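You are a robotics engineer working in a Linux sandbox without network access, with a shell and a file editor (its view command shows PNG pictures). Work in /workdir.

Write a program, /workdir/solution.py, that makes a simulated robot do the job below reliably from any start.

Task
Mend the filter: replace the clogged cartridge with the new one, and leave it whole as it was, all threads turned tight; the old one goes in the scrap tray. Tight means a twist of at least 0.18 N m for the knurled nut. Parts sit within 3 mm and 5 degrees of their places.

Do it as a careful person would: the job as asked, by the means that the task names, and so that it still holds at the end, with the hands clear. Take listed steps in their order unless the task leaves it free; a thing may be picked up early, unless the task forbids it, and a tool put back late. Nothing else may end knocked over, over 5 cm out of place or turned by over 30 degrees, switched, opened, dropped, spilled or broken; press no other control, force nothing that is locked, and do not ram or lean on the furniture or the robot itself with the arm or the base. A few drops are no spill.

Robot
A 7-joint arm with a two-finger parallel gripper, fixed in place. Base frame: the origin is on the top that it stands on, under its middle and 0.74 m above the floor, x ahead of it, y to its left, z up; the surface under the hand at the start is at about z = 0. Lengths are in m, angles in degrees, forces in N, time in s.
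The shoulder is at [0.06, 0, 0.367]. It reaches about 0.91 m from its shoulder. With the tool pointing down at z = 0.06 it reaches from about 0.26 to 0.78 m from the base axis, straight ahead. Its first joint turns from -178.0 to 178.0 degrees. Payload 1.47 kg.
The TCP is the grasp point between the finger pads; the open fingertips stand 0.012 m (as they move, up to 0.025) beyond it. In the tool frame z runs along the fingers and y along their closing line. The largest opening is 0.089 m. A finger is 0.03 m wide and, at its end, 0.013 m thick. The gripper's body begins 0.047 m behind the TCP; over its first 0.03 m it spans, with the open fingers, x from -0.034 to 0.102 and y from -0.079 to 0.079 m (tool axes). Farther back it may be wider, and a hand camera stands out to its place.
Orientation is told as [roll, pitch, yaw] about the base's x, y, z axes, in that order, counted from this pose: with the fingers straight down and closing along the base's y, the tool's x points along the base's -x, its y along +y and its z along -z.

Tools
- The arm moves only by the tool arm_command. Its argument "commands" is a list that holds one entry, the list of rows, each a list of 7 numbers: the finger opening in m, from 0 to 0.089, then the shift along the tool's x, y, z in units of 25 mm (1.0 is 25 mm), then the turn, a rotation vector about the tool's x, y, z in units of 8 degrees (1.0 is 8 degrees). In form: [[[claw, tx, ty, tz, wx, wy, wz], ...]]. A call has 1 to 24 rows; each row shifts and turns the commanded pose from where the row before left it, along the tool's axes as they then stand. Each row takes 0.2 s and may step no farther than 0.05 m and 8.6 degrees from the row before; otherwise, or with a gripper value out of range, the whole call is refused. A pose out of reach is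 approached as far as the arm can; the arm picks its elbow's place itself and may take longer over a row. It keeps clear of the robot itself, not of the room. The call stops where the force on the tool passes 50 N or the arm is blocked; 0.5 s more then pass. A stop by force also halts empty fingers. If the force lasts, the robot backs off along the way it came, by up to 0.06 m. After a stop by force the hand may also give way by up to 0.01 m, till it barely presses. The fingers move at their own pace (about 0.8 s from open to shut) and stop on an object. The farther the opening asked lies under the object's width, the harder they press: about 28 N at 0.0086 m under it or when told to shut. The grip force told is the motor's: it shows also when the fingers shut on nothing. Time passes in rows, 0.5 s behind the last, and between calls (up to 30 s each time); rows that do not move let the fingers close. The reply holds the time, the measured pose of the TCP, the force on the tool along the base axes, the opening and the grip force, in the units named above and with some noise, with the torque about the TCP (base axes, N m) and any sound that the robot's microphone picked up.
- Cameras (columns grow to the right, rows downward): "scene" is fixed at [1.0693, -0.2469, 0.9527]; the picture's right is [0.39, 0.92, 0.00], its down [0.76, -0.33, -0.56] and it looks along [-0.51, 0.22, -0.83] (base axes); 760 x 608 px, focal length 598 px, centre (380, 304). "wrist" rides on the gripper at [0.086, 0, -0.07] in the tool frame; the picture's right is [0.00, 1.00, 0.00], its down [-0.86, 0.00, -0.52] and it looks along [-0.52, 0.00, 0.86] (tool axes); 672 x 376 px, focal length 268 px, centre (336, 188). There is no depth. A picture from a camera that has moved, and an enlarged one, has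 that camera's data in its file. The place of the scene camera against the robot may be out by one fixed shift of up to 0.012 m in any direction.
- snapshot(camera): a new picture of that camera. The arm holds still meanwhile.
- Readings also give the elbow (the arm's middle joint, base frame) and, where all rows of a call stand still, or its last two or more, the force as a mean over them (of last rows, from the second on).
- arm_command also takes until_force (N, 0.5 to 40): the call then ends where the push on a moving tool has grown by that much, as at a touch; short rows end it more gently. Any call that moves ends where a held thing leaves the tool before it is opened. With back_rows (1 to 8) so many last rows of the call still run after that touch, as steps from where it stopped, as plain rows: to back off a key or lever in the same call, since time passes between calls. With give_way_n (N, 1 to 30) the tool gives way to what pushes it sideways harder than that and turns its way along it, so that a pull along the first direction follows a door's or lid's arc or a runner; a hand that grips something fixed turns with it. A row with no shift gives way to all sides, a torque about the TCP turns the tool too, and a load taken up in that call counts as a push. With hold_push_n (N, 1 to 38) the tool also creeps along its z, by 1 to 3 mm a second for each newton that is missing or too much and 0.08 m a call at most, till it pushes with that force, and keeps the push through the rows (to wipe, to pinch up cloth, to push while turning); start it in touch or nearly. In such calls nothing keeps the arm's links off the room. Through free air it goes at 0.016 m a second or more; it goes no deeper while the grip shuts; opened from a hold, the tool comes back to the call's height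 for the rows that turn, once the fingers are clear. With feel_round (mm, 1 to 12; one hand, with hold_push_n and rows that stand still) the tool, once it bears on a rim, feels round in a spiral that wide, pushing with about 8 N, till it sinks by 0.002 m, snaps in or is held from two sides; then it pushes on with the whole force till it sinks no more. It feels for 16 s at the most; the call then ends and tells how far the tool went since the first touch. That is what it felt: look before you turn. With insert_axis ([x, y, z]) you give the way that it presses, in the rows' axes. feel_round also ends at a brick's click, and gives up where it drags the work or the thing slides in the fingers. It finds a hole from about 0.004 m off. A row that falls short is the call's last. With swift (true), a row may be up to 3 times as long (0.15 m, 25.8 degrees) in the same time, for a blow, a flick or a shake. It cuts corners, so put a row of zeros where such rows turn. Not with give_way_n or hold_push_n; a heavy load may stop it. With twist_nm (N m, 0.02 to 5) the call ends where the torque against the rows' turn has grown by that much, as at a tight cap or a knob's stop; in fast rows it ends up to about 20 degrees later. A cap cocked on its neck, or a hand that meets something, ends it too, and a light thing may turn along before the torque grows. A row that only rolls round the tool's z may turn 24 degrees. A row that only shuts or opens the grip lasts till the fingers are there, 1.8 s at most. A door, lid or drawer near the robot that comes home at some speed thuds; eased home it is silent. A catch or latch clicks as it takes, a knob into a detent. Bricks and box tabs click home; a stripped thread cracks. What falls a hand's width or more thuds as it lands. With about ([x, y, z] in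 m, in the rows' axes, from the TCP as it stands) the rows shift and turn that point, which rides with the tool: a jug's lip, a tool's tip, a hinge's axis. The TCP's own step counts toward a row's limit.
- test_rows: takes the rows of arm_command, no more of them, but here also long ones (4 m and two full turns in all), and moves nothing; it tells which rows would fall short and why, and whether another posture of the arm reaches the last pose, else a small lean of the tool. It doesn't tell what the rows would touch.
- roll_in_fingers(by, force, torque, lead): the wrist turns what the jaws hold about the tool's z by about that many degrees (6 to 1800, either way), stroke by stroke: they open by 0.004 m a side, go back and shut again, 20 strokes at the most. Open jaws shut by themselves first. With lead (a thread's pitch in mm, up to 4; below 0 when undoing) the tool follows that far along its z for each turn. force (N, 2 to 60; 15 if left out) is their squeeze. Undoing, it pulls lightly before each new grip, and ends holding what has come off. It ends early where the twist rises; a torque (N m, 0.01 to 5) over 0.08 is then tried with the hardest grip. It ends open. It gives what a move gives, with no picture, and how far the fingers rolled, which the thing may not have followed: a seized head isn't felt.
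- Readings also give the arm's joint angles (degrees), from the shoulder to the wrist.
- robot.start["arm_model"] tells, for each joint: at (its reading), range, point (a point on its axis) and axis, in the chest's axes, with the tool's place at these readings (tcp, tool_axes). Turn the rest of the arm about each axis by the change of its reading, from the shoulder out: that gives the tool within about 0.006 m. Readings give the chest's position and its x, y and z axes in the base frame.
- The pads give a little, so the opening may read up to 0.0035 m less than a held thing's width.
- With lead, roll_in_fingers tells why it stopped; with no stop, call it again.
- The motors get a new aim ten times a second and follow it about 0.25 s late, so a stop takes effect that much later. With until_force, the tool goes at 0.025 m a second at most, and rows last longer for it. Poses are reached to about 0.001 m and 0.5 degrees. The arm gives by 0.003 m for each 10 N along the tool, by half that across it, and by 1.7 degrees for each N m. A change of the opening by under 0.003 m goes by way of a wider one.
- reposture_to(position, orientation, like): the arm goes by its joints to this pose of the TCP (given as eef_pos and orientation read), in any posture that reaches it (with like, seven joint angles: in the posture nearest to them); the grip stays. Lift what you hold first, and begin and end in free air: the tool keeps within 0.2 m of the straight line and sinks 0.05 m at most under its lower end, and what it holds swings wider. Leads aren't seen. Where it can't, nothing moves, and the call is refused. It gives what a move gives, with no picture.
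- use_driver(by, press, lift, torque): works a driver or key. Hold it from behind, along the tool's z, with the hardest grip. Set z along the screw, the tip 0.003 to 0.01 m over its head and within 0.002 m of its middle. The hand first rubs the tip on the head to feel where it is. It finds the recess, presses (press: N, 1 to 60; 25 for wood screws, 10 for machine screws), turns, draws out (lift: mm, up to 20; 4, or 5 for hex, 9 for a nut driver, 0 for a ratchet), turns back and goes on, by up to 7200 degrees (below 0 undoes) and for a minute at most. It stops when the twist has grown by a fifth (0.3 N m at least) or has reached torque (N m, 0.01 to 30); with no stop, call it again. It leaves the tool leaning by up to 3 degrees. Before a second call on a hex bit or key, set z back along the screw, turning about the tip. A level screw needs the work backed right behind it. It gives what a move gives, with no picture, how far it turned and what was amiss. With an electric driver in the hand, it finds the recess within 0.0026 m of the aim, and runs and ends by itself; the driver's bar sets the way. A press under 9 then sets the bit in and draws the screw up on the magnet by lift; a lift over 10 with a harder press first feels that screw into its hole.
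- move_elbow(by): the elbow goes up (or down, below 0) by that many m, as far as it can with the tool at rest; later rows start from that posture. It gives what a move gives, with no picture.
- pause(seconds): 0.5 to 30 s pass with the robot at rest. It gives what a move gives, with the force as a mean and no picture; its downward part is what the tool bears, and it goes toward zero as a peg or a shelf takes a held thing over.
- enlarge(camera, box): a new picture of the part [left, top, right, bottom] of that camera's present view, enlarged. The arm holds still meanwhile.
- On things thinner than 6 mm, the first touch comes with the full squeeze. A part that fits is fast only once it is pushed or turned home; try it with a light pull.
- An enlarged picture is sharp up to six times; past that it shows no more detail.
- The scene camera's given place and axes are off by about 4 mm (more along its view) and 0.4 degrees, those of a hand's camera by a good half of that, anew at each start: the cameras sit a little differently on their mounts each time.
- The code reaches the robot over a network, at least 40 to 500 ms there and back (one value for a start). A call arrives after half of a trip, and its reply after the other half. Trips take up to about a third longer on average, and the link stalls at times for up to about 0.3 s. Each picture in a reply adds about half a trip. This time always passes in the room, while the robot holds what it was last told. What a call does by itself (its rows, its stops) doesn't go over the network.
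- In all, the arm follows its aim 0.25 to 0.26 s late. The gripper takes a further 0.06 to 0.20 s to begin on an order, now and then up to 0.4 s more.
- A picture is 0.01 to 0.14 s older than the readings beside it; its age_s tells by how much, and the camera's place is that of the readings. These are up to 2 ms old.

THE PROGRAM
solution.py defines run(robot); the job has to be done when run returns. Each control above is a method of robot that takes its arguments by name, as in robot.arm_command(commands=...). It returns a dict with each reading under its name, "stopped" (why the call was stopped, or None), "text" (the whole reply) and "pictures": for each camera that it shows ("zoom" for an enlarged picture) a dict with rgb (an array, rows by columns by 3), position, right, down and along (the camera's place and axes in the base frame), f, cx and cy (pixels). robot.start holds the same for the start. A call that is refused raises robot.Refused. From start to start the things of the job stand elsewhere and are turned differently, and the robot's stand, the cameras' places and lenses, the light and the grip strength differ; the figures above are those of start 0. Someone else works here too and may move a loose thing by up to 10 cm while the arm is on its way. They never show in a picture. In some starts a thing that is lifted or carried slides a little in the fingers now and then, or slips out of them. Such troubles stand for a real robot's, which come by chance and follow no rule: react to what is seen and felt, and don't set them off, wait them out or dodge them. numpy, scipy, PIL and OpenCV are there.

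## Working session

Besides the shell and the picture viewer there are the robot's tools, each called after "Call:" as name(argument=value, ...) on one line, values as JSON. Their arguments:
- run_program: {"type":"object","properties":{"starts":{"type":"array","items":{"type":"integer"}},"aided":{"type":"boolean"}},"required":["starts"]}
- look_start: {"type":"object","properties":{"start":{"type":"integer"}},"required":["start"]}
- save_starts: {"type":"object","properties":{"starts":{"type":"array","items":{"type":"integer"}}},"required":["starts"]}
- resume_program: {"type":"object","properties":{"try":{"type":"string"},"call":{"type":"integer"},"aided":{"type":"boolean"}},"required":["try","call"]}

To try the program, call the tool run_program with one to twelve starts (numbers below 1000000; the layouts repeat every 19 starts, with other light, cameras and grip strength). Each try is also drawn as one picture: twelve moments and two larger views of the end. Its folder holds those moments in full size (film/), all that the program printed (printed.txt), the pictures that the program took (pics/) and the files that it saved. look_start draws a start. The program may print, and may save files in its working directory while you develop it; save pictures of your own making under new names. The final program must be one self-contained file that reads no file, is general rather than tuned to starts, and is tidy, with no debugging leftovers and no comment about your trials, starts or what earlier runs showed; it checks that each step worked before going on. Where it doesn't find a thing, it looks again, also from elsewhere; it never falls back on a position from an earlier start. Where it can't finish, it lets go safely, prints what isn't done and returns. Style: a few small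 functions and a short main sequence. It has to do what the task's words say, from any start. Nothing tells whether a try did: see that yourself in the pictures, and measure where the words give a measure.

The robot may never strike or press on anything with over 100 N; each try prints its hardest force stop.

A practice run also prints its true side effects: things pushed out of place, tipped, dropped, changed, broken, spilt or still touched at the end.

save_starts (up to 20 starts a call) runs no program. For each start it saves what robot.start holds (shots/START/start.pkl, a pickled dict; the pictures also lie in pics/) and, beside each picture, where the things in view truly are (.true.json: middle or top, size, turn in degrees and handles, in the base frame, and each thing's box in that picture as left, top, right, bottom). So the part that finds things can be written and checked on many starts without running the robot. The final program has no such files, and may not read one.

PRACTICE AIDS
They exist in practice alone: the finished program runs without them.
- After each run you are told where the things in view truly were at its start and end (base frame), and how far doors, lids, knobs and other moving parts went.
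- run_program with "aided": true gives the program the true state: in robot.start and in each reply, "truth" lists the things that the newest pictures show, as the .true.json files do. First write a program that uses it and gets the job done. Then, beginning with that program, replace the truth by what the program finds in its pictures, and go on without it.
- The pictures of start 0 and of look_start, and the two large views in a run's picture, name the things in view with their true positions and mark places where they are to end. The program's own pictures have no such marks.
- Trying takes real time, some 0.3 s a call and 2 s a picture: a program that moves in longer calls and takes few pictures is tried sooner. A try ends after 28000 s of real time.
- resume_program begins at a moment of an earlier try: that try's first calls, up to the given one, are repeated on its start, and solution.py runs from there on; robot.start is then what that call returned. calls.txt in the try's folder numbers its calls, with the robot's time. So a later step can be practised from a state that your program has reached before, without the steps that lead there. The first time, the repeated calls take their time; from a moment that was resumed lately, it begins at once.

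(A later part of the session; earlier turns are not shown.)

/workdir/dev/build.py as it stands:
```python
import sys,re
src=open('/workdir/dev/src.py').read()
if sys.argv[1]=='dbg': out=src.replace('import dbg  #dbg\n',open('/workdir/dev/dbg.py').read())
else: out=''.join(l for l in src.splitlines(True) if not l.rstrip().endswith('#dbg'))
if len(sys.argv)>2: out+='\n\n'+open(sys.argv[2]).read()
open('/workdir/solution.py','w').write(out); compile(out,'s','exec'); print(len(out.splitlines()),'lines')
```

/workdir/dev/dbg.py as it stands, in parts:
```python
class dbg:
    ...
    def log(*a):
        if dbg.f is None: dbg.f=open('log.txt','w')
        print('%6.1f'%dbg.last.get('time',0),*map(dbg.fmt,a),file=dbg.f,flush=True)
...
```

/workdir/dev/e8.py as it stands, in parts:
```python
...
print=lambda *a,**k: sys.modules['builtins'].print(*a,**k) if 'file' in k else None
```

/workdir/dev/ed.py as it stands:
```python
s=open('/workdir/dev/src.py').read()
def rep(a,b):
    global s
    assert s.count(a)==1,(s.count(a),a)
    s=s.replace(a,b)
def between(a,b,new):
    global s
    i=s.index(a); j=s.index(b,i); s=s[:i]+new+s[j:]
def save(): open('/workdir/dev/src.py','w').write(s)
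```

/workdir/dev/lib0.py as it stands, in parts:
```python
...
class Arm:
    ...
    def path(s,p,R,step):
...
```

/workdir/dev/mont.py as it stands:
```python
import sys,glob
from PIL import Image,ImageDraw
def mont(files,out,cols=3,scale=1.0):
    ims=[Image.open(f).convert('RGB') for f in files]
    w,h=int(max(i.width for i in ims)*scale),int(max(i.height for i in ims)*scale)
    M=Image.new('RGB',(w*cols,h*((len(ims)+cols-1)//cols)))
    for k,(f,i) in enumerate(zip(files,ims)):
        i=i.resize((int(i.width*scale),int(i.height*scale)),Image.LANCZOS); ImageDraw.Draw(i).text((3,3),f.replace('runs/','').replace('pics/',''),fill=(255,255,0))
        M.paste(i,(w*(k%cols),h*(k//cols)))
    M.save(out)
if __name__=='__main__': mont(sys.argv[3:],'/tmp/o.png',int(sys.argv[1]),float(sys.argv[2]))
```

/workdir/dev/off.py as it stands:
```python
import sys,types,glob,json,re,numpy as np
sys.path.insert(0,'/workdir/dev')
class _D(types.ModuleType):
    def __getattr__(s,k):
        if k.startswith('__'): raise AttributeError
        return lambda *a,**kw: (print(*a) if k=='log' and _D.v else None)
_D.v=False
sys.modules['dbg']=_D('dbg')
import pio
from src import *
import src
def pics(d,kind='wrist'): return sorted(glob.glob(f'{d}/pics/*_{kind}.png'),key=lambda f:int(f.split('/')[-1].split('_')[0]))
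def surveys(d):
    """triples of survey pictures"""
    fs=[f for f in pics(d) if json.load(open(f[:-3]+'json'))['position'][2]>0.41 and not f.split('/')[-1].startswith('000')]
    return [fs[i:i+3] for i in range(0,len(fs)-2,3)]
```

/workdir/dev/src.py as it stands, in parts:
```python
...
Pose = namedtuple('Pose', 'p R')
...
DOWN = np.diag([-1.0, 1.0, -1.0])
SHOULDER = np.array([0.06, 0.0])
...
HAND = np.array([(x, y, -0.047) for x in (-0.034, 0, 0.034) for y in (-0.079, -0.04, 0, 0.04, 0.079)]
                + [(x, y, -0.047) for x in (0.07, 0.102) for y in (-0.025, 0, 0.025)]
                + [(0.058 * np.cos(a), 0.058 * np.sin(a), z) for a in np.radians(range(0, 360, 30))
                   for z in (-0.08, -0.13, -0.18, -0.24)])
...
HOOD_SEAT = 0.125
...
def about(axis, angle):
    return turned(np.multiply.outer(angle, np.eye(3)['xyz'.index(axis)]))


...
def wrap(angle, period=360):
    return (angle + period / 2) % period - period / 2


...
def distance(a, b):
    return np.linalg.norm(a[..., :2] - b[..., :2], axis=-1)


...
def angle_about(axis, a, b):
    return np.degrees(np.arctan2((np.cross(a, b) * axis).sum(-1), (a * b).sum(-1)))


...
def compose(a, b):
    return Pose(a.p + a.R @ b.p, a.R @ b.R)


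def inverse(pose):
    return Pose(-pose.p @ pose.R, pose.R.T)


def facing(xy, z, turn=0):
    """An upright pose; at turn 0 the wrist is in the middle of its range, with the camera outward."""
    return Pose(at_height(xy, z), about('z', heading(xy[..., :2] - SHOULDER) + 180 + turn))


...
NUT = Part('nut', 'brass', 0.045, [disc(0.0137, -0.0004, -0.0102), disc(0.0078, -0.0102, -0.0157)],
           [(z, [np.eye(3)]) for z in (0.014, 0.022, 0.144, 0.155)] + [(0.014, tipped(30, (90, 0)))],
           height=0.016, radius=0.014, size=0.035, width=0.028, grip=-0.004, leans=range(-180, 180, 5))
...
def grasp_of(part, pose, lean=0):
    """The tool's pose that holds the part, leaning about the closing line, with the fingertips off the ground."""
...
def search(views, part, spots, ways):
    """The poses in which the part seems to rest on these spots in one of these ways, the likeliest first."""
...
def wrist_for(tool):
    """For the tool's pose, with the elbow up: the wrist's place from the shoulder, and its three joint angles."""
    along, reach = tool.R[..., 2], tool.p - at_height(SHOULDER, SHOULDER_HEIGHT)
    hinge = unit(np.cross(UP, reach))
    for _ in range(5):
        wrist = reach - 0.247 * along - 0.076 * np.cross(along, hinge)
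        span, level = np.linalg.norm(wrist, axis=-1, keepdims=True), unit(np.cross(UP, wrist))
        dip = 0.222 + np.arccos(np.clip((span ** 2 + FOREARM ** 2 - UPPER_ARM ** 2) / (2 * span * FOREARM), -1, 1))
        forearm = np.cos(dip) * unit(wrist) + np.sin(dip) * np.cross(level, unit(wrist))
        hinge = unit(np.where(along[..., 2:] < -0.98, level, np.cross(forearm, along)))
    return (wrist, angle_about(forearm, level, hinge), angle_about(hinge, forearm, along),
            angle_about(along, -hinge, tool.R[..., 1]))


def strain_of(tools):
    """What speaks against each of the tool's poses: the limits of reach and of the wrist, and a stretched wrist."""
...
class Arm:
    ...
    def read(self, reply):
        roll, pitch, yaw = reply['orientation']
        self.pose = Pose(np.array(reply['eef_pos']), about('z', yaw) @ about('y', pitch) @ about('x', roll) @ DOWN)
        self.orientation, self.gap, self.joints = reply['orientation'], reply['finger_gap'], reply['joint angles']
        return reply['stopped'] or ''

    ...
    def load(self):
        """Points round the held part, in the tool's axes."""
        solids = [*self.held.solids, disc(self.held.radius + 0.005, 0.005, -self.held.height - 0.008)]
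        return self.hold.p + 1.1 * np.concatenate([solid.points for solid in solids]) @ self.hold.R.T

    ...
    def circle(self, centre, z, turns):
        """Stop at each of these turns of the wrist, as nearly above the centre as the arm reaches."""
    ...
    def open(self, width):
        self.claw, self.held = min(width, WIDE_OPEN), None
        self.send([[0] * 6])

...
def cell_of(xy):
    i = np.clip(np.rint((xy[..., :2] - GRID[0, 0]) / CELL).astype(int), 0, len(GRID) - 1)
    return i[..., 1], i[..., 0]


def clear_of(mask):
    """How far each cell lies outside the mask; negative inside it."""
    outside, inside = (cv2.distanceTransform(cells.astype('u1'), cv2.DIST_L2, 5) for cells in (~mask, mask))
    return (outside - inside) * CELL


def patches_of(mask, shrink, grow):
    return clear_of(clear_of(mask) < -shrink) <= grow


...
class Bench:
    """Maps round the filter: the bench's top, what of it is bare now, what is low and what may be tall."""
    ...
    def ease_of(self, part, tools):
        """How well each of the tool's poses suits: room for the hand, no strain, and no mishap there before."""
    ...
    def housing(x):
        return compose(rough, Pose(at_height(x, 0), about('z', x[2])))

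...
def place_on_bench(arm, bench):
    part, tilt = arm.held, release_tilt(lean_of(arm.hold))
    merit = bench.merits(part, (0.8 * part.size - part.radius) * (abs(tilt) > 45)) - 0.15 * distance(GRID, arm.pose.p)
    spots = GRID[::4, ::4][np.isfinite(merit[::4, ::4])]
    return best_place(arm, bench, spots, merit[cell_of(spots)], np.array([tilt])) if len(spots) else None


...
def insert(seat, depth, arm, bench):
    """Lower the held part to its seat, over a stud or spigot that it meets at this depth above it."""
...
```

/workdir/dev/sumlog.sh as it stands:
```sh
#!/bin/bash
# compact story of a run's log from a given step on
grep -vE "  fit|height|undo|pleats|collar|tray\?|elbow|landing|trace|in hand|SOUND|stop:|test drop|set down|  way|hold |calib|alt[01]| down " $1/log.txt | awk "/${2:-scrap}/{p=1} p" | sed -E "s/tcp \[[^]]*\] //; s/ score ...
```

```bash
cd /workdir && dev/sumlog.sh runs/037_start104 "===== nuts" 140 | head -50; dev/sumlog.sh runs/037_start106 "===== nuts" 140 | head -50
```

```text
1332.9 ===== nuts
1339.0 guess nut [0.6261 0.0792 0.0161] tilt 0
1349.1 found nut [0.6262 0.0793 0.008] tilt 0
1349.1    truth nut true [('knu', [0.626, 0.079, 0.008], 112.0, 0), ('knu', [0.378, 0.164, 0.008], -40.0, 180)]
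1362.8 pick nut lean 0 turn -88.99 tilt 0
1396.0 carry nut 14 0.10 m [0.1884 0.1984 0.1984 0.1984 0.1984 0.1984 0.209]
1398.0 !! DROP nut [0.6265 0.0798 0.0927] 4 23
1401.7 DROPPED {('knu', (0.378, 0.164, 0.008), 180), ('knu', (0.682, 0.088, 0.008), 180)}
1411.8 guess nut [0.6262 0.0793 0.016] tilt 0
1440.5 guess nut [0.681 0.093 0.022] tilt 0 score 0.0998
1458.1 found nut [0.6821 0.0886 0.0085] tilt 180
1458.1    truth nut true [('knu', [0.682, 0.088, 0.008], 83.0, 180), ('knu', [0.378, 0.164, 0.008], -40.0, 180)]
1472.0 pick nut lean 150 turn 70.83 tilt 180
1501.2 place nut [0.7107 0.1005 0.014] tilt 90 turn -79.31
1501.2 carry nut 24 0.04 m [0.1367 0.1567 0.165 0.1803 0.1659 0.1659 0.1659]
1514.6 !! LANDING nut 0.0906
1533.4 place nut [0.366 0.0653 0.014] tilt 90 turn 29.27
1533.4 carry nut 40 0.25 m [0.3596 0.2996 0.2296 0.1995 0.1578 0.1201 0.1201]
1553.1 !! LANDING nut 0.0259
1554.5 short [0.342 0.0595 0.36] [0.3421 0.0598 0.0661] [40 42 -45 170 135 95 -174]
1555.7 short [0.342 0.0595 0.36] [0.3421 0.0597 0.0659] [40 42 -45 170 135 95 -174]
1556.9 short [0.342 0.0595 0.36] [0.3421 0.0597 0.0659] [40 42 -45 170 135 95 -174]
1556.9 !! RETRY the arm does not get to its goal [0.3421 0.0597 0.0659]
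1558.1 short [0.3421 0.0597 0.36] [0.3421 0.0597 0.0659] [40 42 -45 170 135 95 -174]
1559.2 short [0.3421 0.0597 0.36] [0.3421 0.0597 0.0659] [40 42 -45 170 135 95 -174]
1560.4 short [0.3421 0.0597 0.36] [0.3421 0.0597 0.0659] [40 42 -45 170 135 95 -174]
1560.4 !! RETRY the arm does not get to its goal [0.3421 0.0597 0.0659]
1561.5 short [0.3421 0.0597 0.36] [0.3421 0.0597 0.0659] [40 42 -45 170 135 95 -174]
1562.7 short [0.3421 0.0597 0.36] [0.3421 0.0597 0.0659] [40 42 -45 170 135 95 -174]
1563.9 short [0.3421 0.0597 0.36] [0.3421 0.0597 0.0659] [40 42 -45 170 135 95 -174]
1563.9 !! RETRY the arm does not get to its goal [0.3421 0.0597 0.0659]
1565.1 short [0.3421 0.0597 0.36] [0.3421 0.0597 0.0659] [40 42 -45 170 135 95 -174]
1566.3 short [0.3421 0.0597 0.36] [0.3421 0.0597 0.0659] [40 42 -45 170 135 95 -174]
1567.4 short [0.3421 0.0597 0.36] [0.3421 0.0597 0.0659] [40 42 -45 170 135 95 -174]
1567.4 !! RETRY the arm does not get to its goal [0.3421 0.0597 0.0659]
1568.6 short [0.3421 0.0597 0.36] [0.3421 0.0597 0.0659] [40 42 -45 170 135 95 -174]
1569.8 short [0.3421 0.0597 0.36] [0.3421 0.0597 0.0659] [40 42 -45 170 135 95 -174]
1571.0 short [0.3421 0.0597 0.36] [0.3421 0.0597 0.0659] [40 42 -45 170 135 95 -174]
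1571.0 !! RETRY the arm does not get to its goal [0.3421 0.0597 0.0659]
1572.2 short [0.3421 0.0597 0.36] [0.3421 0.0597 0.0659] [40 42 -45 170 135 95 -174]
1573.3 short [0.3421 0.0597 0.36] [0.3421 0.0597 0.0659] [40 42 -45 170 135 95 -174]
1574.5 short [0.3421 0.0597 0.36] [0.3421 0.0597 0.0659] [40 42 -45 170 135 95 -174]
1574.5 !! RETRY the arm does not get to its goal [0.3421 0.0597 0.0659]
1575.7 short [0.3421 0.0597 0.36] [0.3421 0.0597 0.0659] [40 42 -45 170 135 95 -174]
1576.8 short [0.3421 0.0597 0.36] [0.3421 0.0597 0.0659] [40 42 -45 170 135 95 -174]
1578.0 short [0.3421 0.0597 0.36] [0.3421 0.0597 0.0659] [40 42 -45 170 135 95 -174]
1578.0 !! RETRY the arm does not get to its goal [0.3421 0.0597 0.0659]
1579.2 short [0.3421 0.0597 0.36] [0.3421 0.0597 0.0659] [40 42 -45 170 135 95 -174]
1580.3 short [0.3421 0.0597 0.36] [0.3421 0.0597 0.0659] [40 42 -45 170 135 95 -174]
1581.5 short [0.3421 0.0597 0.36] [0.3421 0.0597 0.0659] [40 42 -45 170 135 95 -174]
1278.3 ===== nuts
1281.4 guess nut [0.3563 0.5445 0.0004] tilt 180
1291.1 found nut [0.3564 0.5445 0.0094] tilt 180
1291.1    truth nut true [('knu', [0.346, 0.253, 0.008], -166.0, 0), ('knu', [0.356, 0.545, 0.008], 6.0, 180)]
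1304.3 pick nut lean 150 turn -78.83 tilt 180
1336.0 place nut [0.253 0.2599 0.014] tilt 90 turn 29.29
1336.0 carry nut 33 0.33 m [0.1665 0.1965 0.2021 0.2001 0.1958 0.1816 0.1659]
1362.3 short [0.2496 0.23 0.2] [0.2499 0.2316 0.1031] [97 38 -63 173 130 92 -166]
1363.5 short [0.2496 0.23 0.2] [0.2498 0.2319 0.1039] [97 37 -63 173 130 92 -165]
1364.6 short [0.2496 0.23 0.2] [0.2499 0.2318 0.1039] [97 37 -63 173 130 92 -166]
1364.6 !! RETRY the arm does not get to its goal [0.2499 0.2318 0.1039]
1367.1 short [0.2499 0.2318 0.2] [0.2499 0.2318 0.1039] [97 37 -63 173 130 92 -166]
1368.2 short [0.2499 0.2318 0.2] [0.2499 0.2318 0.1039] [97 37 -63 173 130 92 -166]
1369.3 short [0.2499 0.2318 0.2] [0.2499 0.2318 0.1039] [97 37 -63 173 130 92 -166]
1369.3 !! RETRY the arm does not get to its goal [0.2499 0.2318 0.1039]
1372.1 short [0.2499 0.2318 0.2] [0.2499 0.2318 0.1039] [97 37 -63 173 130 92 -166]
1373.2 short [0.2499 0.2318 0.2] [0.2499 0.2318 0.1039] [97 37 -63 173 130 92 -166]
1374.3 short [0.2499 0.2318 0.2] [0.2499 0.2318 0.1039] [97 37 -63 173 130 92 -166]
1374.3 !! RETRY the arm does not get to its goal [0.2499 0.2318 0.1039]
1377.0 short [0.2499 0.2318 0.2] [0.2499 0.2318 0.1038] [97 37 -63 173 130 92 -166]
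1378.1 short [0.2499 0.2318 0.2] [0.2499 0.2318 0.1038] [97 37 -63 173 130 92 -166]
1379.2 short [0.2499 0.2318 0.2] [0.2499 0.2318 0.1038] [97 37 -63 173 130 92 -166]
1379.2 !! RETRY the arm does not get to its goal [0.2499 0.2318 0.1038]
1381.4 short [0.2499 0.2318 0.2] [0.2499 0.2318 0.1038] [97 37 -63 173 130 92 -166]
1382.6 short [0.2499 0.2318 0.2] [0.2499 0.2318 0.1038] [97 37 -63 173 130 92 -166]
1383.6 short [0.2499 0.2318 0.2] [0.2499 0.2318 0.1038] [97 37 -63 173 130 92 -166]
1383.6 !! RETRY the arm does not get to its goal [0.2499 0.2318 0.1038]
1385.8 short [0.2499 0.2318 0.2] [0.2499 0.2318 0.1038] [97 37 -63 173 130 92 -166]
1386.9 short [0.2499 0.2318 0.2] [0.2499 0.2318 0.1038] [97 37 -63 173 130 92 -166]
1388.0 short [0.2499 0.2318 0.2] [0.2499 0.2318 0.1038] [97 37 -63 173 130 92 -166]
1388.0 !! RETRY the arm does not get to its goal [0.2499 0.2318 0.1038]
1390.3 short [0.2499 0.2318 0.2] [0.2499 0.2318 0.1038] [97 37 -63 173 130 92 -166]
1391.4 short [0.2499 0.2318 0.2] [0.2499 0.2318 0.1038] [97 37 -63 173 130 92 -166]
1392.5 short [0.2499 0.2318 0.2] [0.2499 0.2318 0.1038] [97 37 -63 173 130 92 -166]
1392.5 !! RETRY the arm does not get to its goal [0.2499 0.2318 0.1038]
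1394.7 short [0.2499 0.2318 0.2] [0.2499 0.2318 0.1038] [97 37 -63 173 130 92 -166]
1395.8 short [0.2499 0.2318 0.2] [0.2499 0.2318 0.1038] [97 37 -63 173 130 92 -166]
1397.0 short [0.2499 0.2318 0.2] [0.2499 0.2318 0.1038] [97 37 -63 173 130 92 -166]
1397.0 !! RETRY the arm does not get to its goal [0.2499 0.2318 0.1038]
1399.1 short [0.2499 0.2318 0.2] [0.2499 0.2318 0.1038] [97 37 -63 173 130 92 -166]
1400.2 short [0.2499 0.2318 0.2] [0.2499 0.2318 0.1038] [97 37 -63 173 130 92 -166]
1401.4 short [0.2499 0.2318 0.2] [0.2499 0.2318 0.1038] [97 37 -63 173 130 92 -166]
1401.4 !! RETRY the arm does not get to its goal [0.2499 0.2318 0.1038]
1403.6 short [0.2499 0.2318 0.2] [0.2499 0.2318 0.1038] [97 37 -63 173 130 92 -166]
1404.7 short [0.2499 0.2318 0.2] [0.2499 0.2318 0.1038] [97 37 -63 173 130 92 -166]
1405.8 short [0.2499 0.2318 0.2] [0.2499 0.2318 0.1038] [97 37 -63 173 130 92 -166]
1405.8 !! RETRY the arm does not get to its goal [0.2499 0.2318 0.1038]
1408.0 short [0.2499 0.2318 0.2] [0.2499 0.2318 0.1038] [97 37 -63 173 130 92 -166]
1409.1 short [0.2499 0.2318 0.2] [0.2499 0.2318 0.1038] [97 37 -63 173 130 92 -166]
1410.2 short [0.2499 0.2318 0.2] [0.2499 0.2318 0.1038] [97 37 -63 173 130 92 -166]
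```

```bash
cd /workdir && grep -E "way[0-9]" runs/037_start104/log.txt | tail -3; grep -E "way[0-9]" runs/037_start106/log.txt | tail -2;  awk '$1>1336 && $1<1363' runs/037_start106/log.txt | cut -c1-150; echo; dev/sumlog.sh runs/037_start111 "===== nuts" 140 | grep -v "short" | head -50
```

```text
1472.0   way069 nut room 0.0042 0.0258 r 0.6294 J [-28 70 -48] strain 0.0042 (72, 72)
1501.2   way071 nut room -0.0042 -0.0336 r 0.6534 J [-62 76 133] strain 0.0658 (382, 23, 1)
1533.4   way072 nut room -0.021 0.024 r 0.2869 J [119 68 160] strain 0.1194 (424, 23, 1)
1304.3   way060 nut room 0.003 -0.009 r 0.6206 J [32 62 50] strain 0.0045 (72, 72)
1336.0   way062 nut room -0.015 0.003 r 0.2977 J [120 68 161] strain 0.1813 (343, 23, 1)
1345.7 landing 121 0
1357.3 set down nut 0.0083
1362.3 short [0.2496 0.23 0.2] [0.2499 0.2316 0.1031] [97 38 -63 173 130 92 -166]

1150.9 ===== nuts
1152.9 guess nut [0.3018 -0.6438 0.0166] tilt 0
1162.2 found nut [0.3018 -0.6438 0.0097] tilt 0
1162.2    truth nut true [('knu', [0.302, -0.645, 0.008], -93.0, 0), ('knu', [0.106, -0.639, 0.014], -160.0, 90)]
1176.5 pick nut lean -15 turn -104.6 tilt 0
1190.2 MET [0.2977 -0.6442 0.091] [0.2975 -0.6434 0.1542] {'until_force': 6} [-74 53 -0 68 18 58 90]
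1190.2 !! RETRY the hand met something on its way [0.2975 -0.6434 0.1542]
1194.3 guess nut [0.3018 -0.6438 0.0177] tilt 0
1204.6 found nut [0.3019 -0.644 0.0094] tilt 0
1204.6    truth nut true [('knu', [0.302, -0.645, 0.008], -93.0, 0), ('knu', [0.106, -0.639, 0.014], -160.0, 90)]
1217.4 pick nut lean -10 turn -103.8 tilt 0
1226.6 MET [0.2991 -0.6443 0.0904] [0.2996 -0.6443 0.1555] {'until_force': 6} [-72 54 -2 66 13 60 94]
1226.6 !! RETRY the hand met something on its way [0.2996 -0.6443 0.1555]
1230.5 guess nut [0.3019 -0.644 0.0174] tilt 0
1240.8 found nut [0.3018 -0.644 0.0089] tilt 0
1240.8    truth nut true [('knu', [0.302, -0.645, 0.008], -93.0, 0), ('knu', [0.106, -0.639, 0.014], -160.0, 90)]
1253.8 pick nut lean -10 turn -107.4 tilt 0
1263.7 MET [0.2991 -0.6441 0.0899] [0.2986 -0.646 0.1313] {'until_force': 6} [-71 56 -2 67 14 56 97]
1263.7 !! RETRY the hand met something on its way [0.2986 -0.646 0.1313]
1270.5 guess nut [0.3018 -0.644 0.0169] tilt 0
1281.0 found nut [0.3018 -0.6438 0.0088] tilt 0
1281.0    truth nut true [('knu', [0.302, -0.645, 0.008], -93.0, 0), ('knu', [0.106, -0.639, 0.014], -160.0, 90)]
1293.7 pick nut lean 5 turn 6.175 tilt 0
1304.7 MET [0.3011 -0.6425 0.0893] [0.3005 -0.643 0.1406] {'until_force': 6} [-77 52 11 73 -10 51 -1]
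1304.7 !! RETRY the hand met something on its way [0.3005 -0.643 0.1406]
1308.8 guess nut [0.3018 -0.6438 0.0168] tilt 0
1319.9 found nut [0.3019 -0.6438 0.0085] tilt 0
1319.9    truth nut true [('knu', [0.302, -0.645, 0.008], -93.0, 0), ('knu', [0.106, -0.639, 0.014], -160.0, 90)]
1332.8 pick nut lean 0 turn -27.38 tilt 0
1344.2 MET [0.3019 -0.6438 0.0885] [0.3011 -0.6447 0.1394] {'until_force': 6} [-72 57 5 61 -5 62 29]
1344.2 !! RETRY the hand met something on its way [0.3011 -0.6447 0.1394]
1348.2 guess nut [0.3019 -0.6438 0.0165] tilt 0
1358.7 found nut [0.3019 -0.6439 0.0093] tilt 0
1358.7    truth nut true [('knu', [0.302, -0.645, 0.008], -93.0, 0), ('knu', [0.106, -0.639, 0.014], -160.0, 90)]
1371.5 pick nut lean 0 turn -74.05 tilt 0
1380.7 MET [0.3019 -0.6439 0.0893] [0.3004 -0.6465 0.136] {'until_force': 6} [-68 58 -2 61 2 61 73]
1380.7 !! RETRY the hand met something on its way [0.3004 -0.6465 0.136]
1384.8 guess nut [0.3019 -0.6439 0.0173] tilt 0
1394.3 found nut [0.3018 -0.644 0.0093] tilt 0
1394.3    truth nut true [('knu', [0.302, -0.645, 0.008], -93.0, 0), ('knu', [0.106, -0.639, 0.014], -160.0, 90)]
1407.0 pick nut lean 45 turn 72.58 tilt 0
1427.1 MET [0.2909 -0.6452 0.0609] [0.2891 -0.6467 0.084] {'until_force': 6} [-84 63 3 68 51 58 -118]
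1427.1 !! RETRY the hand met something on its way [0.2891 -0.6467 0.084]
1431.8 guess nut [0.3018 -0.644 0.0173] tilt 0
1443.4 found nut [0.3019 -0.6439 0.0089] tilt 0
1443.4    truth nut true [('knu', [0.302, -0.645, 0.008], -93.0, 0), ('knu', [0.106, -0.639, 0.014], -160.0, 90)]
1456.3 pick nut lean -10 turn -108 tilt 0
1471.3 MET [0.2991 -0.644 0.0899] [0.2982 -0.6474 0.1261] {'until_force': 6} [-64 57 -14 66 25 57 93]
1471.3 !! RETRY the hand met something on its way [0.2982 -0.6474 0.1261]
1477.7 guess nut [0.3019 -0.6439 0.0169] tilt 0
```

```bash
cd /workdir && python3 dev/mont.py 3 0.9 runs/037_start104/fit071_map.jpg runs/037_start104/fit072_map.jpg runs/037_start106/fit062_map.jpg; awk '$1>270 && $1<302' runs/037_start111/log.txt | cut -c1-150
```

```text
 272.9 undo -410 it has come off its thread and is still held [-0.116 -0.6285 23.2] [('fil', 0.09, -90.0, 0), ('knu', 0.144, 47.0, 0)]
 275.1   way019 nut room 0.009 0.003 r 0.4735 J [0 19 -20] strain 0.0021 (307, 23, 1)
 275.1 place nut [0.132 -0.468 0.016] tilt 0 turn 20
 275.1 carry nut 24 0.17 m [0.1985 0.1985 0.1985 0.1985 0.1984 0.1984 0.1584]
 281.7 landing 341 53
 281.7 !! LANDING nut 0.1308
 290.6   elbow [-42 -22 -47 126 -17 70 -70] [-96 -22 0 126 0 68 -85] [-92 -14 -3 127 -1 68 -84]
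 297.2   way020 nut room 0.0282 0.0096 r 0.4735 J [0 19 -90] strain 0.0084 (302, 23, 1)
 297.2 place nut [0.132 -0.468 0.016] tilt 0 turn 90
 297.2 carry nut 34 0.13 m [0.3604 0.3104 0.2504 0.2004 0.1784 0.1284 0.1184]
 300.4 !! DROP nut [0.0337 -0.412 0.2984] 7 35
```

View /tmp/o.png

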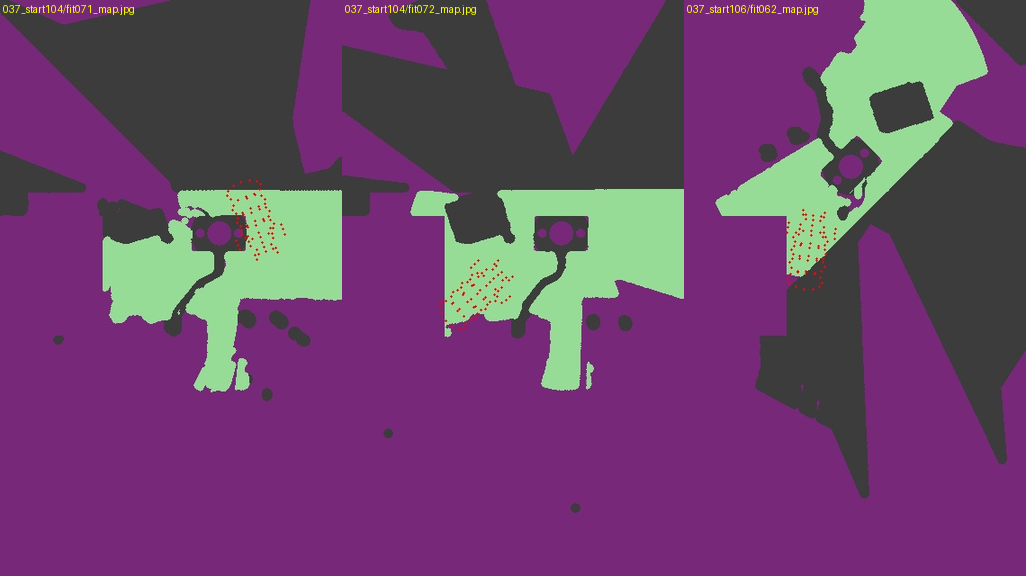

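```bash
cd /workdir && cat dev/kin.py | head -40; python3 -c "
import pickle,glob
s=pickle.load(open(sorted(glob.glob('shots/*/start.pkl'))[0],'rb')); print([(j['range']) for j in s['arm_model']['joints']] if isinstance(s['arm_model'],dict) and 'joints' in s['arm_model'] else s['arm_model'])"; dev/sumlog.sh runs/037_start105 "put_the_hood_on" 150 | grep -v "guess\|truth" | head -70
```

```text
import sys,pickle; sys.path.insert(0,'/workdir/dev')
from off import *
M=pickle.load(open('/workdir/shots/0/start.pkl','rb'))['arm_model']
AT=np.array(M['at']); PT=np.array(M['point'])+[0,0,.367]; AX=np.array(M['axis']); AX/=np.linalg.norm(AX,axis=1)[:,None]
T0=Pose(np.array(M['tcp'])+[0,0,.367],np.array(M['tool_axes']).T); RG=np.array(M['range'])
def fk(q):
    T=Pose(np.zeros(3),np.eye(3)); pts=[]
    for a,p,d in zip(AX,PT,q-AT):
        pts.append(T.p+T.R@p); R=turned(a*d); T=compose(T,Pose(p-R@p,R))
    return compose(T,T0),pts
def ik(goal,q):
    def f(x):
        T=fk(np.insert(x,2,0))[0]; return np.r_[(T.p-goal.p)*1000,turn_vector(goal.R.T@T.R)*3]
    r=least_squares(f,np.delete(q,2),max_nfev=15); return np.insert(r.x,2,0),np.abs(r.fun).max()
if __name__=='__main__':
  z=float(sys.argv[1])
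  for pitch in map(int,sys.argv[2:]):
    print('pitch',pitch,'z',z,' cell: J5/J6/J7 Wz')
    for r in (.25,.32,.4,.48,.56,.64,.72,.8):
        row=[]
        for turn in (0,30,60,90,120,150):
            q=np.array([0,0,0,130,0,50,-turn*1.])
            for s in np.linspace(0,1,9):
                p,R=facing(SHOULDER+[.45+s*(r-.45),0],.2+s*(z-.2),turn); q,e=ik(Pose(p,R@about('y',s*pitch)@DOWN),q)
            W=fk(q)[1][5]; bad=e>2 or (q<RG[:,0]).any() or (q>RG[:,1]).any()
            row.append('      --      ' if e>2 else '%4d/%4d/%4d %2d%s'%(q[4],q[5],q[6],W[2]*100,'!' if bad else ' '))
        print('%.2f'%r,' | '.join(row))
{'at': [44.54, -24.1, 7.18, 139.79, 3.25, 64.18, -130.3], 'range': [[-175.0, 175.0], [-116.0, 118.0], [-175.0, 175.0], [-3.0, 181.0], [-175.0, 175.0], [-95.0, 178.0], [-175.0, 175.0]], 'point': [[0.06, 0.0, 0.0], [0.06, 0.0, 0.0], [-0.0253, -0.0839, 0.2675], [0.004, -0.0459, 0.2888], [0.2219, 0.2178, 0.2092], [0.2219, 0.2178, 0.2092], [0.2711, 0.2757, 0.1122]], 'axis': [[0.0, 0.0, 1.0], [-0.7014, 0.7127, 0.0], [-0.291, -0.2864, 0.9128], [-0.7773, 0.6271, -0.0511], [0.5823, 0.6864, -0.4356], [-0.7626, 0.6469, 0.0], [0.0, 0.0, -1.0]], 'slides': [False, False, False, False, False, False, False], 'tcp': [0.2711, 0.2757, -0.0376], 'tool_axes': [[-1.0, 0.0001, 0.0], [0.0001, 1.0, 0.0], [0.0, 0.0, -1.0]]}
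1204.7 ===== put_the_hood_on
1217.1 found hood [0.1661 0.2666 0.0382] tilt 90
1237.8 pick hood lean -110 turn -34.05 tilt 90
1266.3 place hood [0.2032 0.3889 0.038] tilt 90 turn 116.2
1266.3 carry hood 24 0.12 m [0.2224 0.2281 0.2225 0.2055 0.2055 0.1966 0.1966]
1268.5 !! DROP hood [0.1297 0.2367 0.1324] 5 33
1271.7 DROPPED {('fil', (0.079, 0.251, 0.058), 155)}
1354.2 found hood [0.0732 0.2502 0.069] tilt 155
1375.1 pick hood lean 135 turn -40.7 tilt 155
1395.8 short [0.0746 0.2581 0.0859] [0.0757 0.2578 0.1013] [76 12 6 146 6 51 40]
1396.7 short [0.0746 0.2581 0.0859] [0.0757 0.2577 0.1013] [76 12 6 146 6 51 40]
1397.6 short [0.0746 0.2581 0.0859] [0.0757 0.2577 0.1013] [76 12 6 146 6 51 40]
1397.6 !! RETRY the arm does not get to its goal [0.0757 0.2577 0.1013]
1476.9 found hood [0.0304 0.2594 0.0615] tilt 138.5
1497.4 pick hood lean 115 turn -56.16 tilt 138.5
1515.1 short [0.0336 0.2655 0.0765] [0.0343 0.2654 0.1016] [90 10 -4 148 19 48 39]
1516.0 short [0.0336 0.2655 0.0765] [0.0343 0.2653 0.1016] [90 10 -4 148 19 48 39]
1516.9 short [0.0336 0.2655 0.0765] [0.0343 0.2653 0.1016] [90 10 -4 148 19 48 39]
1516.9 !! RETRY the arm does not get to its goal [0.0343 0.2653 0.1016]
1531.9 found hood [0.0304 0.2592 0.0608] tilt 138.2
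1553.2 pick hood lean 110 turn -56.32 tilt 138.2
1571.2 short [0.035 0.2661 0.0761] [0.0345 0.266 0.1008] [93 13 -8 146 23 52 35]
1572.1 short [0.035 0.2661 0.0761] [0.0345 0.266 0.1009] [93 13 -8 146 23 52 35]
1572.9 short [0.035 0.2661 0.0761] [0.0345 0.266 0.1009] [93 13 -8 146 23 52 35]
1572.9 !! RETRY the arm does not get to its goal [0.0345 0.266 0.1009]
1588.2 found hood [0.0305 0.2591 0.0608] tilt 138.4
1610.0 pick hood lean -120 turn 123.6 tilt 138.4
1636.1 short [0.0337 0.2646 0.0775] [0.0343 0.2652 0.103] [85 8 4 152 16 44 -138]
1636.9 short [0.0337 0.2646 0.0775] [0.0343 0.2651 0.103] [85 8 4 152 16 44 -138]
1637.8 short [0.0337 0.2646 0.0775] [0.0343 0.2651 0.103] [85 8 4 152 16 44 -138]
1637.8 !! RETRY the arm does not get to its goal [0.0343 0.2651 0.103]
1655.3 found hood [0.0307 0.2591 0.0607] tilt 138.4
1674.7 pick hood lean 140 turn -56.33 tilt 138.4
1695.8 short [0.0268 0.2614 0.0785] [0.0266 0.261 0.1062] [87 -0 12 161 -9 31 74]
1696.7 short [0.0268 0.2614 0.0785] [0.0266 0.261 0.1063] [87 -0 12 161 -9 31 74]
1697.7 short [0.0268 0.2614 0.0785] [0.0266 0.261 0.1062] [87 -0 12 161 -9 31 74]
1697.7 !! RETRY the arm does not get to its goal [0.0266 0.261 0.1062]
1712.2 found hood [0.0308 0.259 0.0607] tilt 138.4
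1732.5 pick hood lean -90 turn 123.7 tilt 138.4
1750.1 !! RETRY the hood is no longer where it was seen [0.0386 0.2671 0.1305]
1768.0 found hood [0.0304 0.2592 0.061] tilt 138.2
1786.0 pick hood lean -120 turn 123.6 tilt 138.2
1802.9 short [0.0339 0.2647 0.0777] [0.0338 0.2641 0.1038] [85 7 3 152 16 44 -138]
1803.8 short [0.0339 0.2647 0.0777] [0.0339 0.2642 0.1038] [85 7 3 152 16 44 -138]
1804.7 short [0.0339 0.2647 0.0777] [0.0339 0.2641 0.1038] [85 7 3 152 16 44 -138]
1804.7 !! RETRY the arm does not get to its goal [0.0339 0.2641 0.1038]
1822.1 found hood [0.0305 0.2592 0.0607] tilt 138.3
1841.0 pick hood lean 110 turn -56.37 tilt 138.3
1864.0 short [0.035 0.2661 0.0758] [0.0351 0.2666 0.1009] [63 14 21 146 14 50 41]
1864.9 short [0.035 0.2661 0.0758] [0.035 0.2665 0.101] [63 14 21 146 14 50 41]
1865.8 short [0.035 0.2661 0.0758] [0.035 0.2665 0.101] [63 14 21 146 14 50 41]
1865.8 !! RETRY the arm does not get to its goal [0.035 0.2665 0.101]
1883.6 found hood [0.0304 0.2593 0.0607] tilt 138.2
1904.7 pick hood lean 140 turn -56.37 tilt 138.2
1923.4 short [0.0264 0.2614 0.0784] [0.0265 0.2614 0.1065] [88 -0 11 161 -9 31 74]
1924.2 short [0.0264 0.2614 0.0784] [0.0265 0.2614 0.1066] [88 -0 11 161 -9 31 74]
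1925.1 short [0.0264 0.2614 0.0784] [0.0264 0.2614 0.1066] [88 -0 11 161 -9 31 74]
1925.1 !! RETRY the arm does not get to its goal [0.0264 0.2614 0.1066]
1939.9 found hood [0.0304 0.2593 0.061] tilt 138.3
1962.3 pick hood lean -90 turn 123.6 tilt 138.3
1989.2 short [0.0364 0.2641 0.0706] [0.0354 0.2648 0.1038] [79 24 -3 135 26 69 -156]
1990.0 short [0.0364 0.2641 0.0706] [0.0354 0.2648 0.1038] [79 24 -3 135 26 69 -156]
1990.9 short [0.0364 0.2641 0.0706] [0.0354 0.2648 0.1038] [79 24 -3 135 26 69 -156]
1990.9 !! RETRY the arm does not get to its goal [0.0354 0.2648 0.1038]
2008.9 found hood [0.0304 0.2595 0.0612] tilt 138.2
2031.4 pick hood lean 110 turn -56.33 tilt 138.2
2050.1 short [0.035 0.2664 0.0761] [0.0347 0.2664 0.0994] [61 15 22 146 14 50 42]
2051.0 short [0.035 0.2664 0.0761] [0.0347 0.2665 0.0996] [61 15 22 146 14 50 42]
2051.9 short [0.035 0.2664 0.0761] [0.0347 0.2665 0.0995] [61 15 22 146 14 50 42]
2051.9 !! RETRY the arm does not get to its goal [0.0347 0.2665 0.0995]
```

```bash
cd /workdir && python3 dev/build.py dbg >/dev/null; cat dev/off.py | head -20; python3 - <<'E'
import sys; sys.path.insert(0,'/workdir/dev')
from kin import *
for pitch in (60,45,-30):
    print('pitch',pitch,'cell: twist/bend/roll out strain')
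    for r in (.3,.36,.42,.48,.54,.6,.66,.72):
        row=[]
        for turn in (0,30,50,70,90,110,130):
            p,R=facing(SHOULDER+[r,0],.03,turn); T=Pose(p,R@about('y',pitch)@DOWN)
            w=wrist_for(T); row.append('%4d/%3d/%4d %2d %3d'%(*w[1:],np.hypot(*w[0][:2])*100,strain_of(T)*100))
        print('%.2f'%r,' |'.join(row), 'camz %.2f'%T.R[2,0])
E
```

```text
import sys,types,glob,json,re,numpy as np
sys.path.insert(0,'/workdir/dev')
class _D(types.ModuleType):
    def __getattr__(s,k):
        if k.startswith('__'): raise AttributeError
        return lambda *a,**kw: (print(*a) if k=='log' and _D.v else None)
_D.v=False
sys.modules['dbg']=_D('dbg')
import pio
from src import *
import src
def pics(d,kind='wrist'): return sorted(glob.glob(f'{d}/pics/*_{kind}.png'),key=lambda f:int(f.split('/')[-1].split('_')[0]))
def surveys(d):
    """triples of survey pictures"""
    fs=[f for f in pics(d) if json.load(open(f[:-3]+'json'))['position'][2]>0.41 and not f.split('/')[-1].startswith('000')]
    return [fs[i:i+3] for i in range(0,len(fs)-2,3)]
pitch 60 cell: twist/bend/roll out strain
0.30 -179/ 90/-180 12 114 | 122/ 68/ 162 19  24 |  98/ 60/ 169 24  55 |  76/ 59/ 178 29  93 |  56/ 62/-174 34  77 |  40/ 68/-171 38  61 |  27/ 75/-171 42  60 camz 0.87
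0.36 -180/ 78/-180 18 100 | 129/ 66/ 170 23  60 | 102/ 60/ 177 28  87 |  78/ 60/-174 33  77 |  57/ 65/-168 38  50 |  41/ 73/-166 43  38 |  27/ 81/-166 48  42 camz 0.87
0.42 -180/ 68/-180 24 100 | 132/ 61/ 177 28  89 | 104/ 59/-175 32  81 |  79/ 61/-168 38  47 |  58/ 68/-162 43  23 |  41/ 78/-160 48  13 |  28/ 89/-162 53  21 camz 0.87
0.48 -180/ 59/ 180 30 100 | 133/ 56/-176 33  83 | 104/ 56/-168 37  50 |  78/ 61/-161 42  16 |  58/ 71/-155 48  10 |  42/ 83/-154 54  10 |  29/ 98/-156 59  10 camz 0.87
0.54 -180/ 51/ 180 36 100 | 133/ 51/-170 38  57 | 103/ 54/-161 42  18 |  77/ 62/-153 47  10 |  57/ 74/-148 53   8 |  42/ 91/-146 59   8 |  33/114/-145 64  50 camz 0.87
0.60 -180/ 43/ 180 42 100 | 131/ 46/-163 44  28 | 101/ 52/-153 47  10 |  75/ 63/-145 52   8 |  56/ 79/-139 58   6 |  44/103/-133 64  45 |  34/114/-144 70 105 camz 0.87
0.66 -180/ 34/ 180 48 100 | 127/ 41/-156 49  10 |  97/ 50/-144 52   7 |  72/ 64/-136 56   5 |  55/ 89/-123 62  31 |  45/103/-131 69 100 |  35/114/-142 76 162 camz 0.87
0.72 -180/ 25/ 180 54 100 | 120/ 36/-146 54   8 |  91/ 49/-133 56   5 |  67/ 68/-122 61  19 |  56/ 89/-121 68  85 |  46/103/-130 75 155 |  35/114/-141 82 219 camz 0.87
pitch 45 cell: twist/bend/roll out strain
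0.30 -180/ 56/-180 17 100 | 135/ 49/ 173 21  69 | 109/ 45/ 176 24  86 |  84/ 45/-177 27  87 |  61/ 47/-171 31  64 |  43/ 52/-169 34  53 |  28/ 57/-170 38  56 camz 0.71
0.36 -180/ 48/-180 23 100 | 136/ 44/-179 26  99 | 108/ 43/-175 29  78 |  82/ 45/-169 32  52 |  59/ 50/-164 36  33 |  41/ 56/-163 40  28 |  27/ 63/-165 43  37 camz 0.71
0.42 -180/ 40/ 180 29 100 | 135/ 40/-173 31  70 | 106/ 41/-167 33  43 |  79/ 45/-161 37  18 |  57/ 52/-158 41  11 |  40/ 61/-158 45  11 |  26/ 70/-161 49  19 camz 0.71
0.48 -180/ 32/ 180 35 100 | 132/ 35/-166 36  40 | 102/ 39/-158 38  11 |  76/ 46/-153 41  10 |  55/ 55/-151 46   9 |  39/ 66/-152 50   9 |  26/ 77/-157 54  11 camz 0.71
0.54 -180/ 25/ 180 41 100 | 127/ 30/-158 41  11 |  97/ 38/-150 43   9 |  72/ 47/-145 46   8 |  52/ 59/-143 51   7 |  37/ 73/-146 56   8 |  26/ 88/-151 60   9 camz 0.71
0.60 -180/ 17/ 180 47 102 | 120/ 26/-148 46   8 |  91/ 37/-140 48   6 |  67/ 49/-136 51   5 |  49/ 64/-136 56   5 |  36/ 83/-138 61   9 |  27/103/-143 66  56 camz 0.71
0.66 -179/  8/ 179 53 111 | 111/ 23/-137 51   5 |  83/ 36/-129 52   3 |  61/ 52/-126 56   3 |  46/ 72/-126 61   8 |  36/ 94/-129 67  62 |  27/103/-142 72 114 camz 0.71
0.72  180/ 22/-180 49 100 |  98/ 22/-122 55   3 |  73/ 38/-116 57   2 |  55/ 58/-114 61   9 |  44/ 81/-116 66  62 |  36/ 94/-128 72 119 |  28/104/-141 78 172 camz 0.71
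pitch -30 cell: twist/bend/roll out strain
0.30    0/ 44/   0 35   0 | -17/ 42/  -8 34   0 | -30/ 39/ -11 33   0 | -46/ 35/ -13 30   0 | -67/ 32/ -12 28   0 | -90/ 29/  -9 27   0 |-115/ 28/  -6 25   2 camz -0.50
0.36    0/ 51/   0 41   0 | -15/ 49/ -10 40   0 | -27/ 45/ -16 38   0 | -42/ 39/ -20 36   0 | -60/ 34/ -21 33   0 | -83/ 29/ -19 31   0 |-109/ 26/ -16 30   2 camz -0.50
0.42    0/ 59/   0 47   0 | -14/ 56/ -13 46   0 | -25/ 51/ -21 44   0 | -38/ 44/ -26 41   0 | -54/ 37/ -29 38   0 | -76/ 30/ -29 36   0 |-101/ 24/ -26 34   1 camz -0.50
0.48    0/ 68/   0 53   0 | -13/ 64/ -15 52   0 | -23/ 57/ -25 50   0 | -34/ 49/ -32 47   0 | -49/ 40/ -37 43   0 | -68/ 31/ -39 41   0 | -92/ 23/ -37 39   0 camz -0.50
0.54    0/ 79/   0 59   0 | -12/ 74/ -18 58   0 | -21/ 66/ -29 55   0 | -31/ 56/ -38 52   0 | -44/ 45/ -45 49   0 | -60/ 34/ -49 46   0 | -81/ 23/ -50 43   0 camz -0.50
0.60    0/ 99/   0 65  39 | -12/ 94/ -22 64  24 | -20/ 77/ -34 61   0 | -29/ 64/ -44 58   0 | -39/ 50/ -52 54   0 | -52/ 37/ -59 51   0 | -69/ 25/ -63 48   0 camz -0.50
0.66    0/100/   0 71  98 | -12/ 97/ -23 70  83 | -19/ 92/ -39 67  58 | -26/ 81/ -53 63  23 | -35/ 59/ -60 60   0 | -45/ 43/ -68 56   0 | -57/ 28/ -76 53   0 camz -0.50
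0.72    0/101/   0 77 158 | -12/ 97/ -24 76 142 | -20/ 92/ -40 73 117 | -26/ 84/ -55 69  82 | -30/ 75/ -71 65  42 | -37/ 52/ -79 61   4 | -45/ 34/ -89 58   0 camz -0.50
```

```bash
cd /workdir && python3 - <<'E'
import sys; sys.path.insert(0,'dev')
from ed import *
rep("""    return (wrist, angle_about(forearm, level, hinge), angle_about(hinge, forearm, along),
            angle_about(along, -hinge, tool.R[..., 1]))
""","""    twist, roll = angle_about(forearm, level, hinge), angle_about(along, -hinge, tool.R[..., 1])
    return wrist, twist, angle_about(hinge, forearm, along), wrap(roll + twist / 2) - twist / 2
""")
save()
E
cat > dev/t20.py <<'E'
import sys,re,glob; sys.path.insert(0,'/workdir/dev')
from kin import *
from types import SimpleNamespace as NS
def load(f):
    d=f.rsplit('/',1)[0]; m=re.search(r'calib \[(\S+) (\S+) \S+\] (\S+)',open(d+'/log.txt').read())
    x,y,h=map(float,m.groups()); b=Bench(Pose(np.array([x,y,HOOD_SEAT]),about('z',h-90)))
    im=np.zeros((640,640,3),'u1')+np.array((120,40,120),'u1'); im[:,260:]=cv2.imread(f)[::-1]
    g=cv2.medianBlur(im,3).astype(int); red=(g[...,2]-g[...,0]>35)|(g[...,0]-g[...,2]>45)
    im=cv2.inpaint(im,cv2.dilate(((im[...,2].astype(int)-im[...,0]>35)|(im[...,0].astype(int)-im[...,2]>45)).astype('u1'),np.ones((5,5))),3,cv2.INPAINT_TELEA)
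    cols=np.array([(150,220,150),(120,40,120),(60,60,60)]); k=cv2.medianBlur(np.linalg.norm(im[:,:,None].astype(int)-cols,axis=-1).argmin(-1).astype('u1'),3)
    b.bare,b.tall,b.low=k==0,k==1,(k==2)&(b.off_axis>.11); b.top=b.bare; return b
def draw(b,tool,part,more=()):
    im=np.zeros((*b.bare.shape,3),'u1')+60; im[b.bare]=(150,220,150); im[b.tall]=(120,40,120)
    for q in tool.p+HAND@tool.R.T: i,j=cell_of(q); cv2.circle(im,(int(j),int(i)),1,(0,0,255) if q[2]<.2 else (255,128,0),-1)
    i,j=cell_of(tool.p); cv2.circle(im,(int(j),int(i)),4,(0,0,0),-1)
    for q in more: i,j=cell_of(q); cv2.circle(im,(int(j),int(i)),1,(255,0,0),-1)
    i,j=cell_of(b.housing.p); return cv2.resize(np.pad(im,((130,130),(130,130),(0,0)))[i:i+260,j:j+260][::-1],(330,330))
if __name__=='__main__':
  ims=[]
  for s in range(100,112):
    f=sorted(glob.glob(f'runs/037_start{s}/fit*_map.jpg'))[0]; b=load(f)
    pose=Pose(np.r_[b.housing.p[:2]+[.1,.1],0],about('y',180)); tool=grasp_of(NUT,pose,150)
    arm=NS(held=NUT,hold=compose(inverse(tool),pose),pose=tool)
    q=place_on_bench(arm,b); T=compose(q,inverse(arm.hold)); w=wrist_for(T)
    print(s,q.p.round(2),'r %.2f'%distance(q.p,SHOULDER),'J',np.round(w[1:]),'strain %.2f ease %.2f'%(strain_of(T),b.ease_of(NUT,T)),'floor %.2f'%clear_of(patches_of(b.low,.09,.09))[cell_of(q.p)])
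    ims.append(draw(b,T,NUT))
  cv2.imwrite('/tmp/o.png',np.vstack([np.hstack(ims[i:i+4]) for i in range(0,12,4)]))
E
python3 dev/t20.py
```

```text
100 [0.5  0.49 0.01] r 0.66 J [-62.  76. 133.] strain 0.05 ease 0.01 floor 0.18
101 [0.51 0.46 0.01] r 0.65 J [-62.  75. 135.] strain 0.05 ease -0.09 floor 0.16
102 [ 0.2  -0.39  0.01] r 0.42 J [  47.   74. -161.] strain 0.17 ease -0.35 floor 0.19
103 [0.22 0.58 0.01] r 0.60 J [  55.   81. -139.] strain 0.07 ease -0.13 floor 0.38
104 [0.48 0.07 0.01] r 0.42 J [  40.   80. -160.] strain 0.12 ease -0.20 floor 0.26
105 [0.51 0.38 0.01] r 0.59 J [-64.  71. 145.] strain 0.08 ease -0.09 floor 0.08
106 [0.51 0.46 0.01] r 0.65 J [-62.  75. 135.] strain 0.05 ease -0.23 floor 0.09
107 [0.33 0.54 0.01] r 0.61 J [  55.   82. -138.] strain 0.06 ease 0.01 floor 0.26
108 [ 0.59 -0.02  0.01] r 0.53 J [  56.   75. -150.] strain 0.09 ease -0.08 floor 0.34
109 [ 0.46 -0.11  0.01] r 0.41 J [  40.   79. -161.] strain 0.15 ease -0.18 floor 0.37
110 [ 0.46 -0.51  0.01] r 0.65 J [-62.  75. 134.] strain 0.05 ease -0.09 floor 0.16
111 [ 0.13 -0.58  0.01] r 0.59 J [-101.   55.  158.] strain 0.12 ease -0.20 floor 1020847030408207077723392039228276736.00
```

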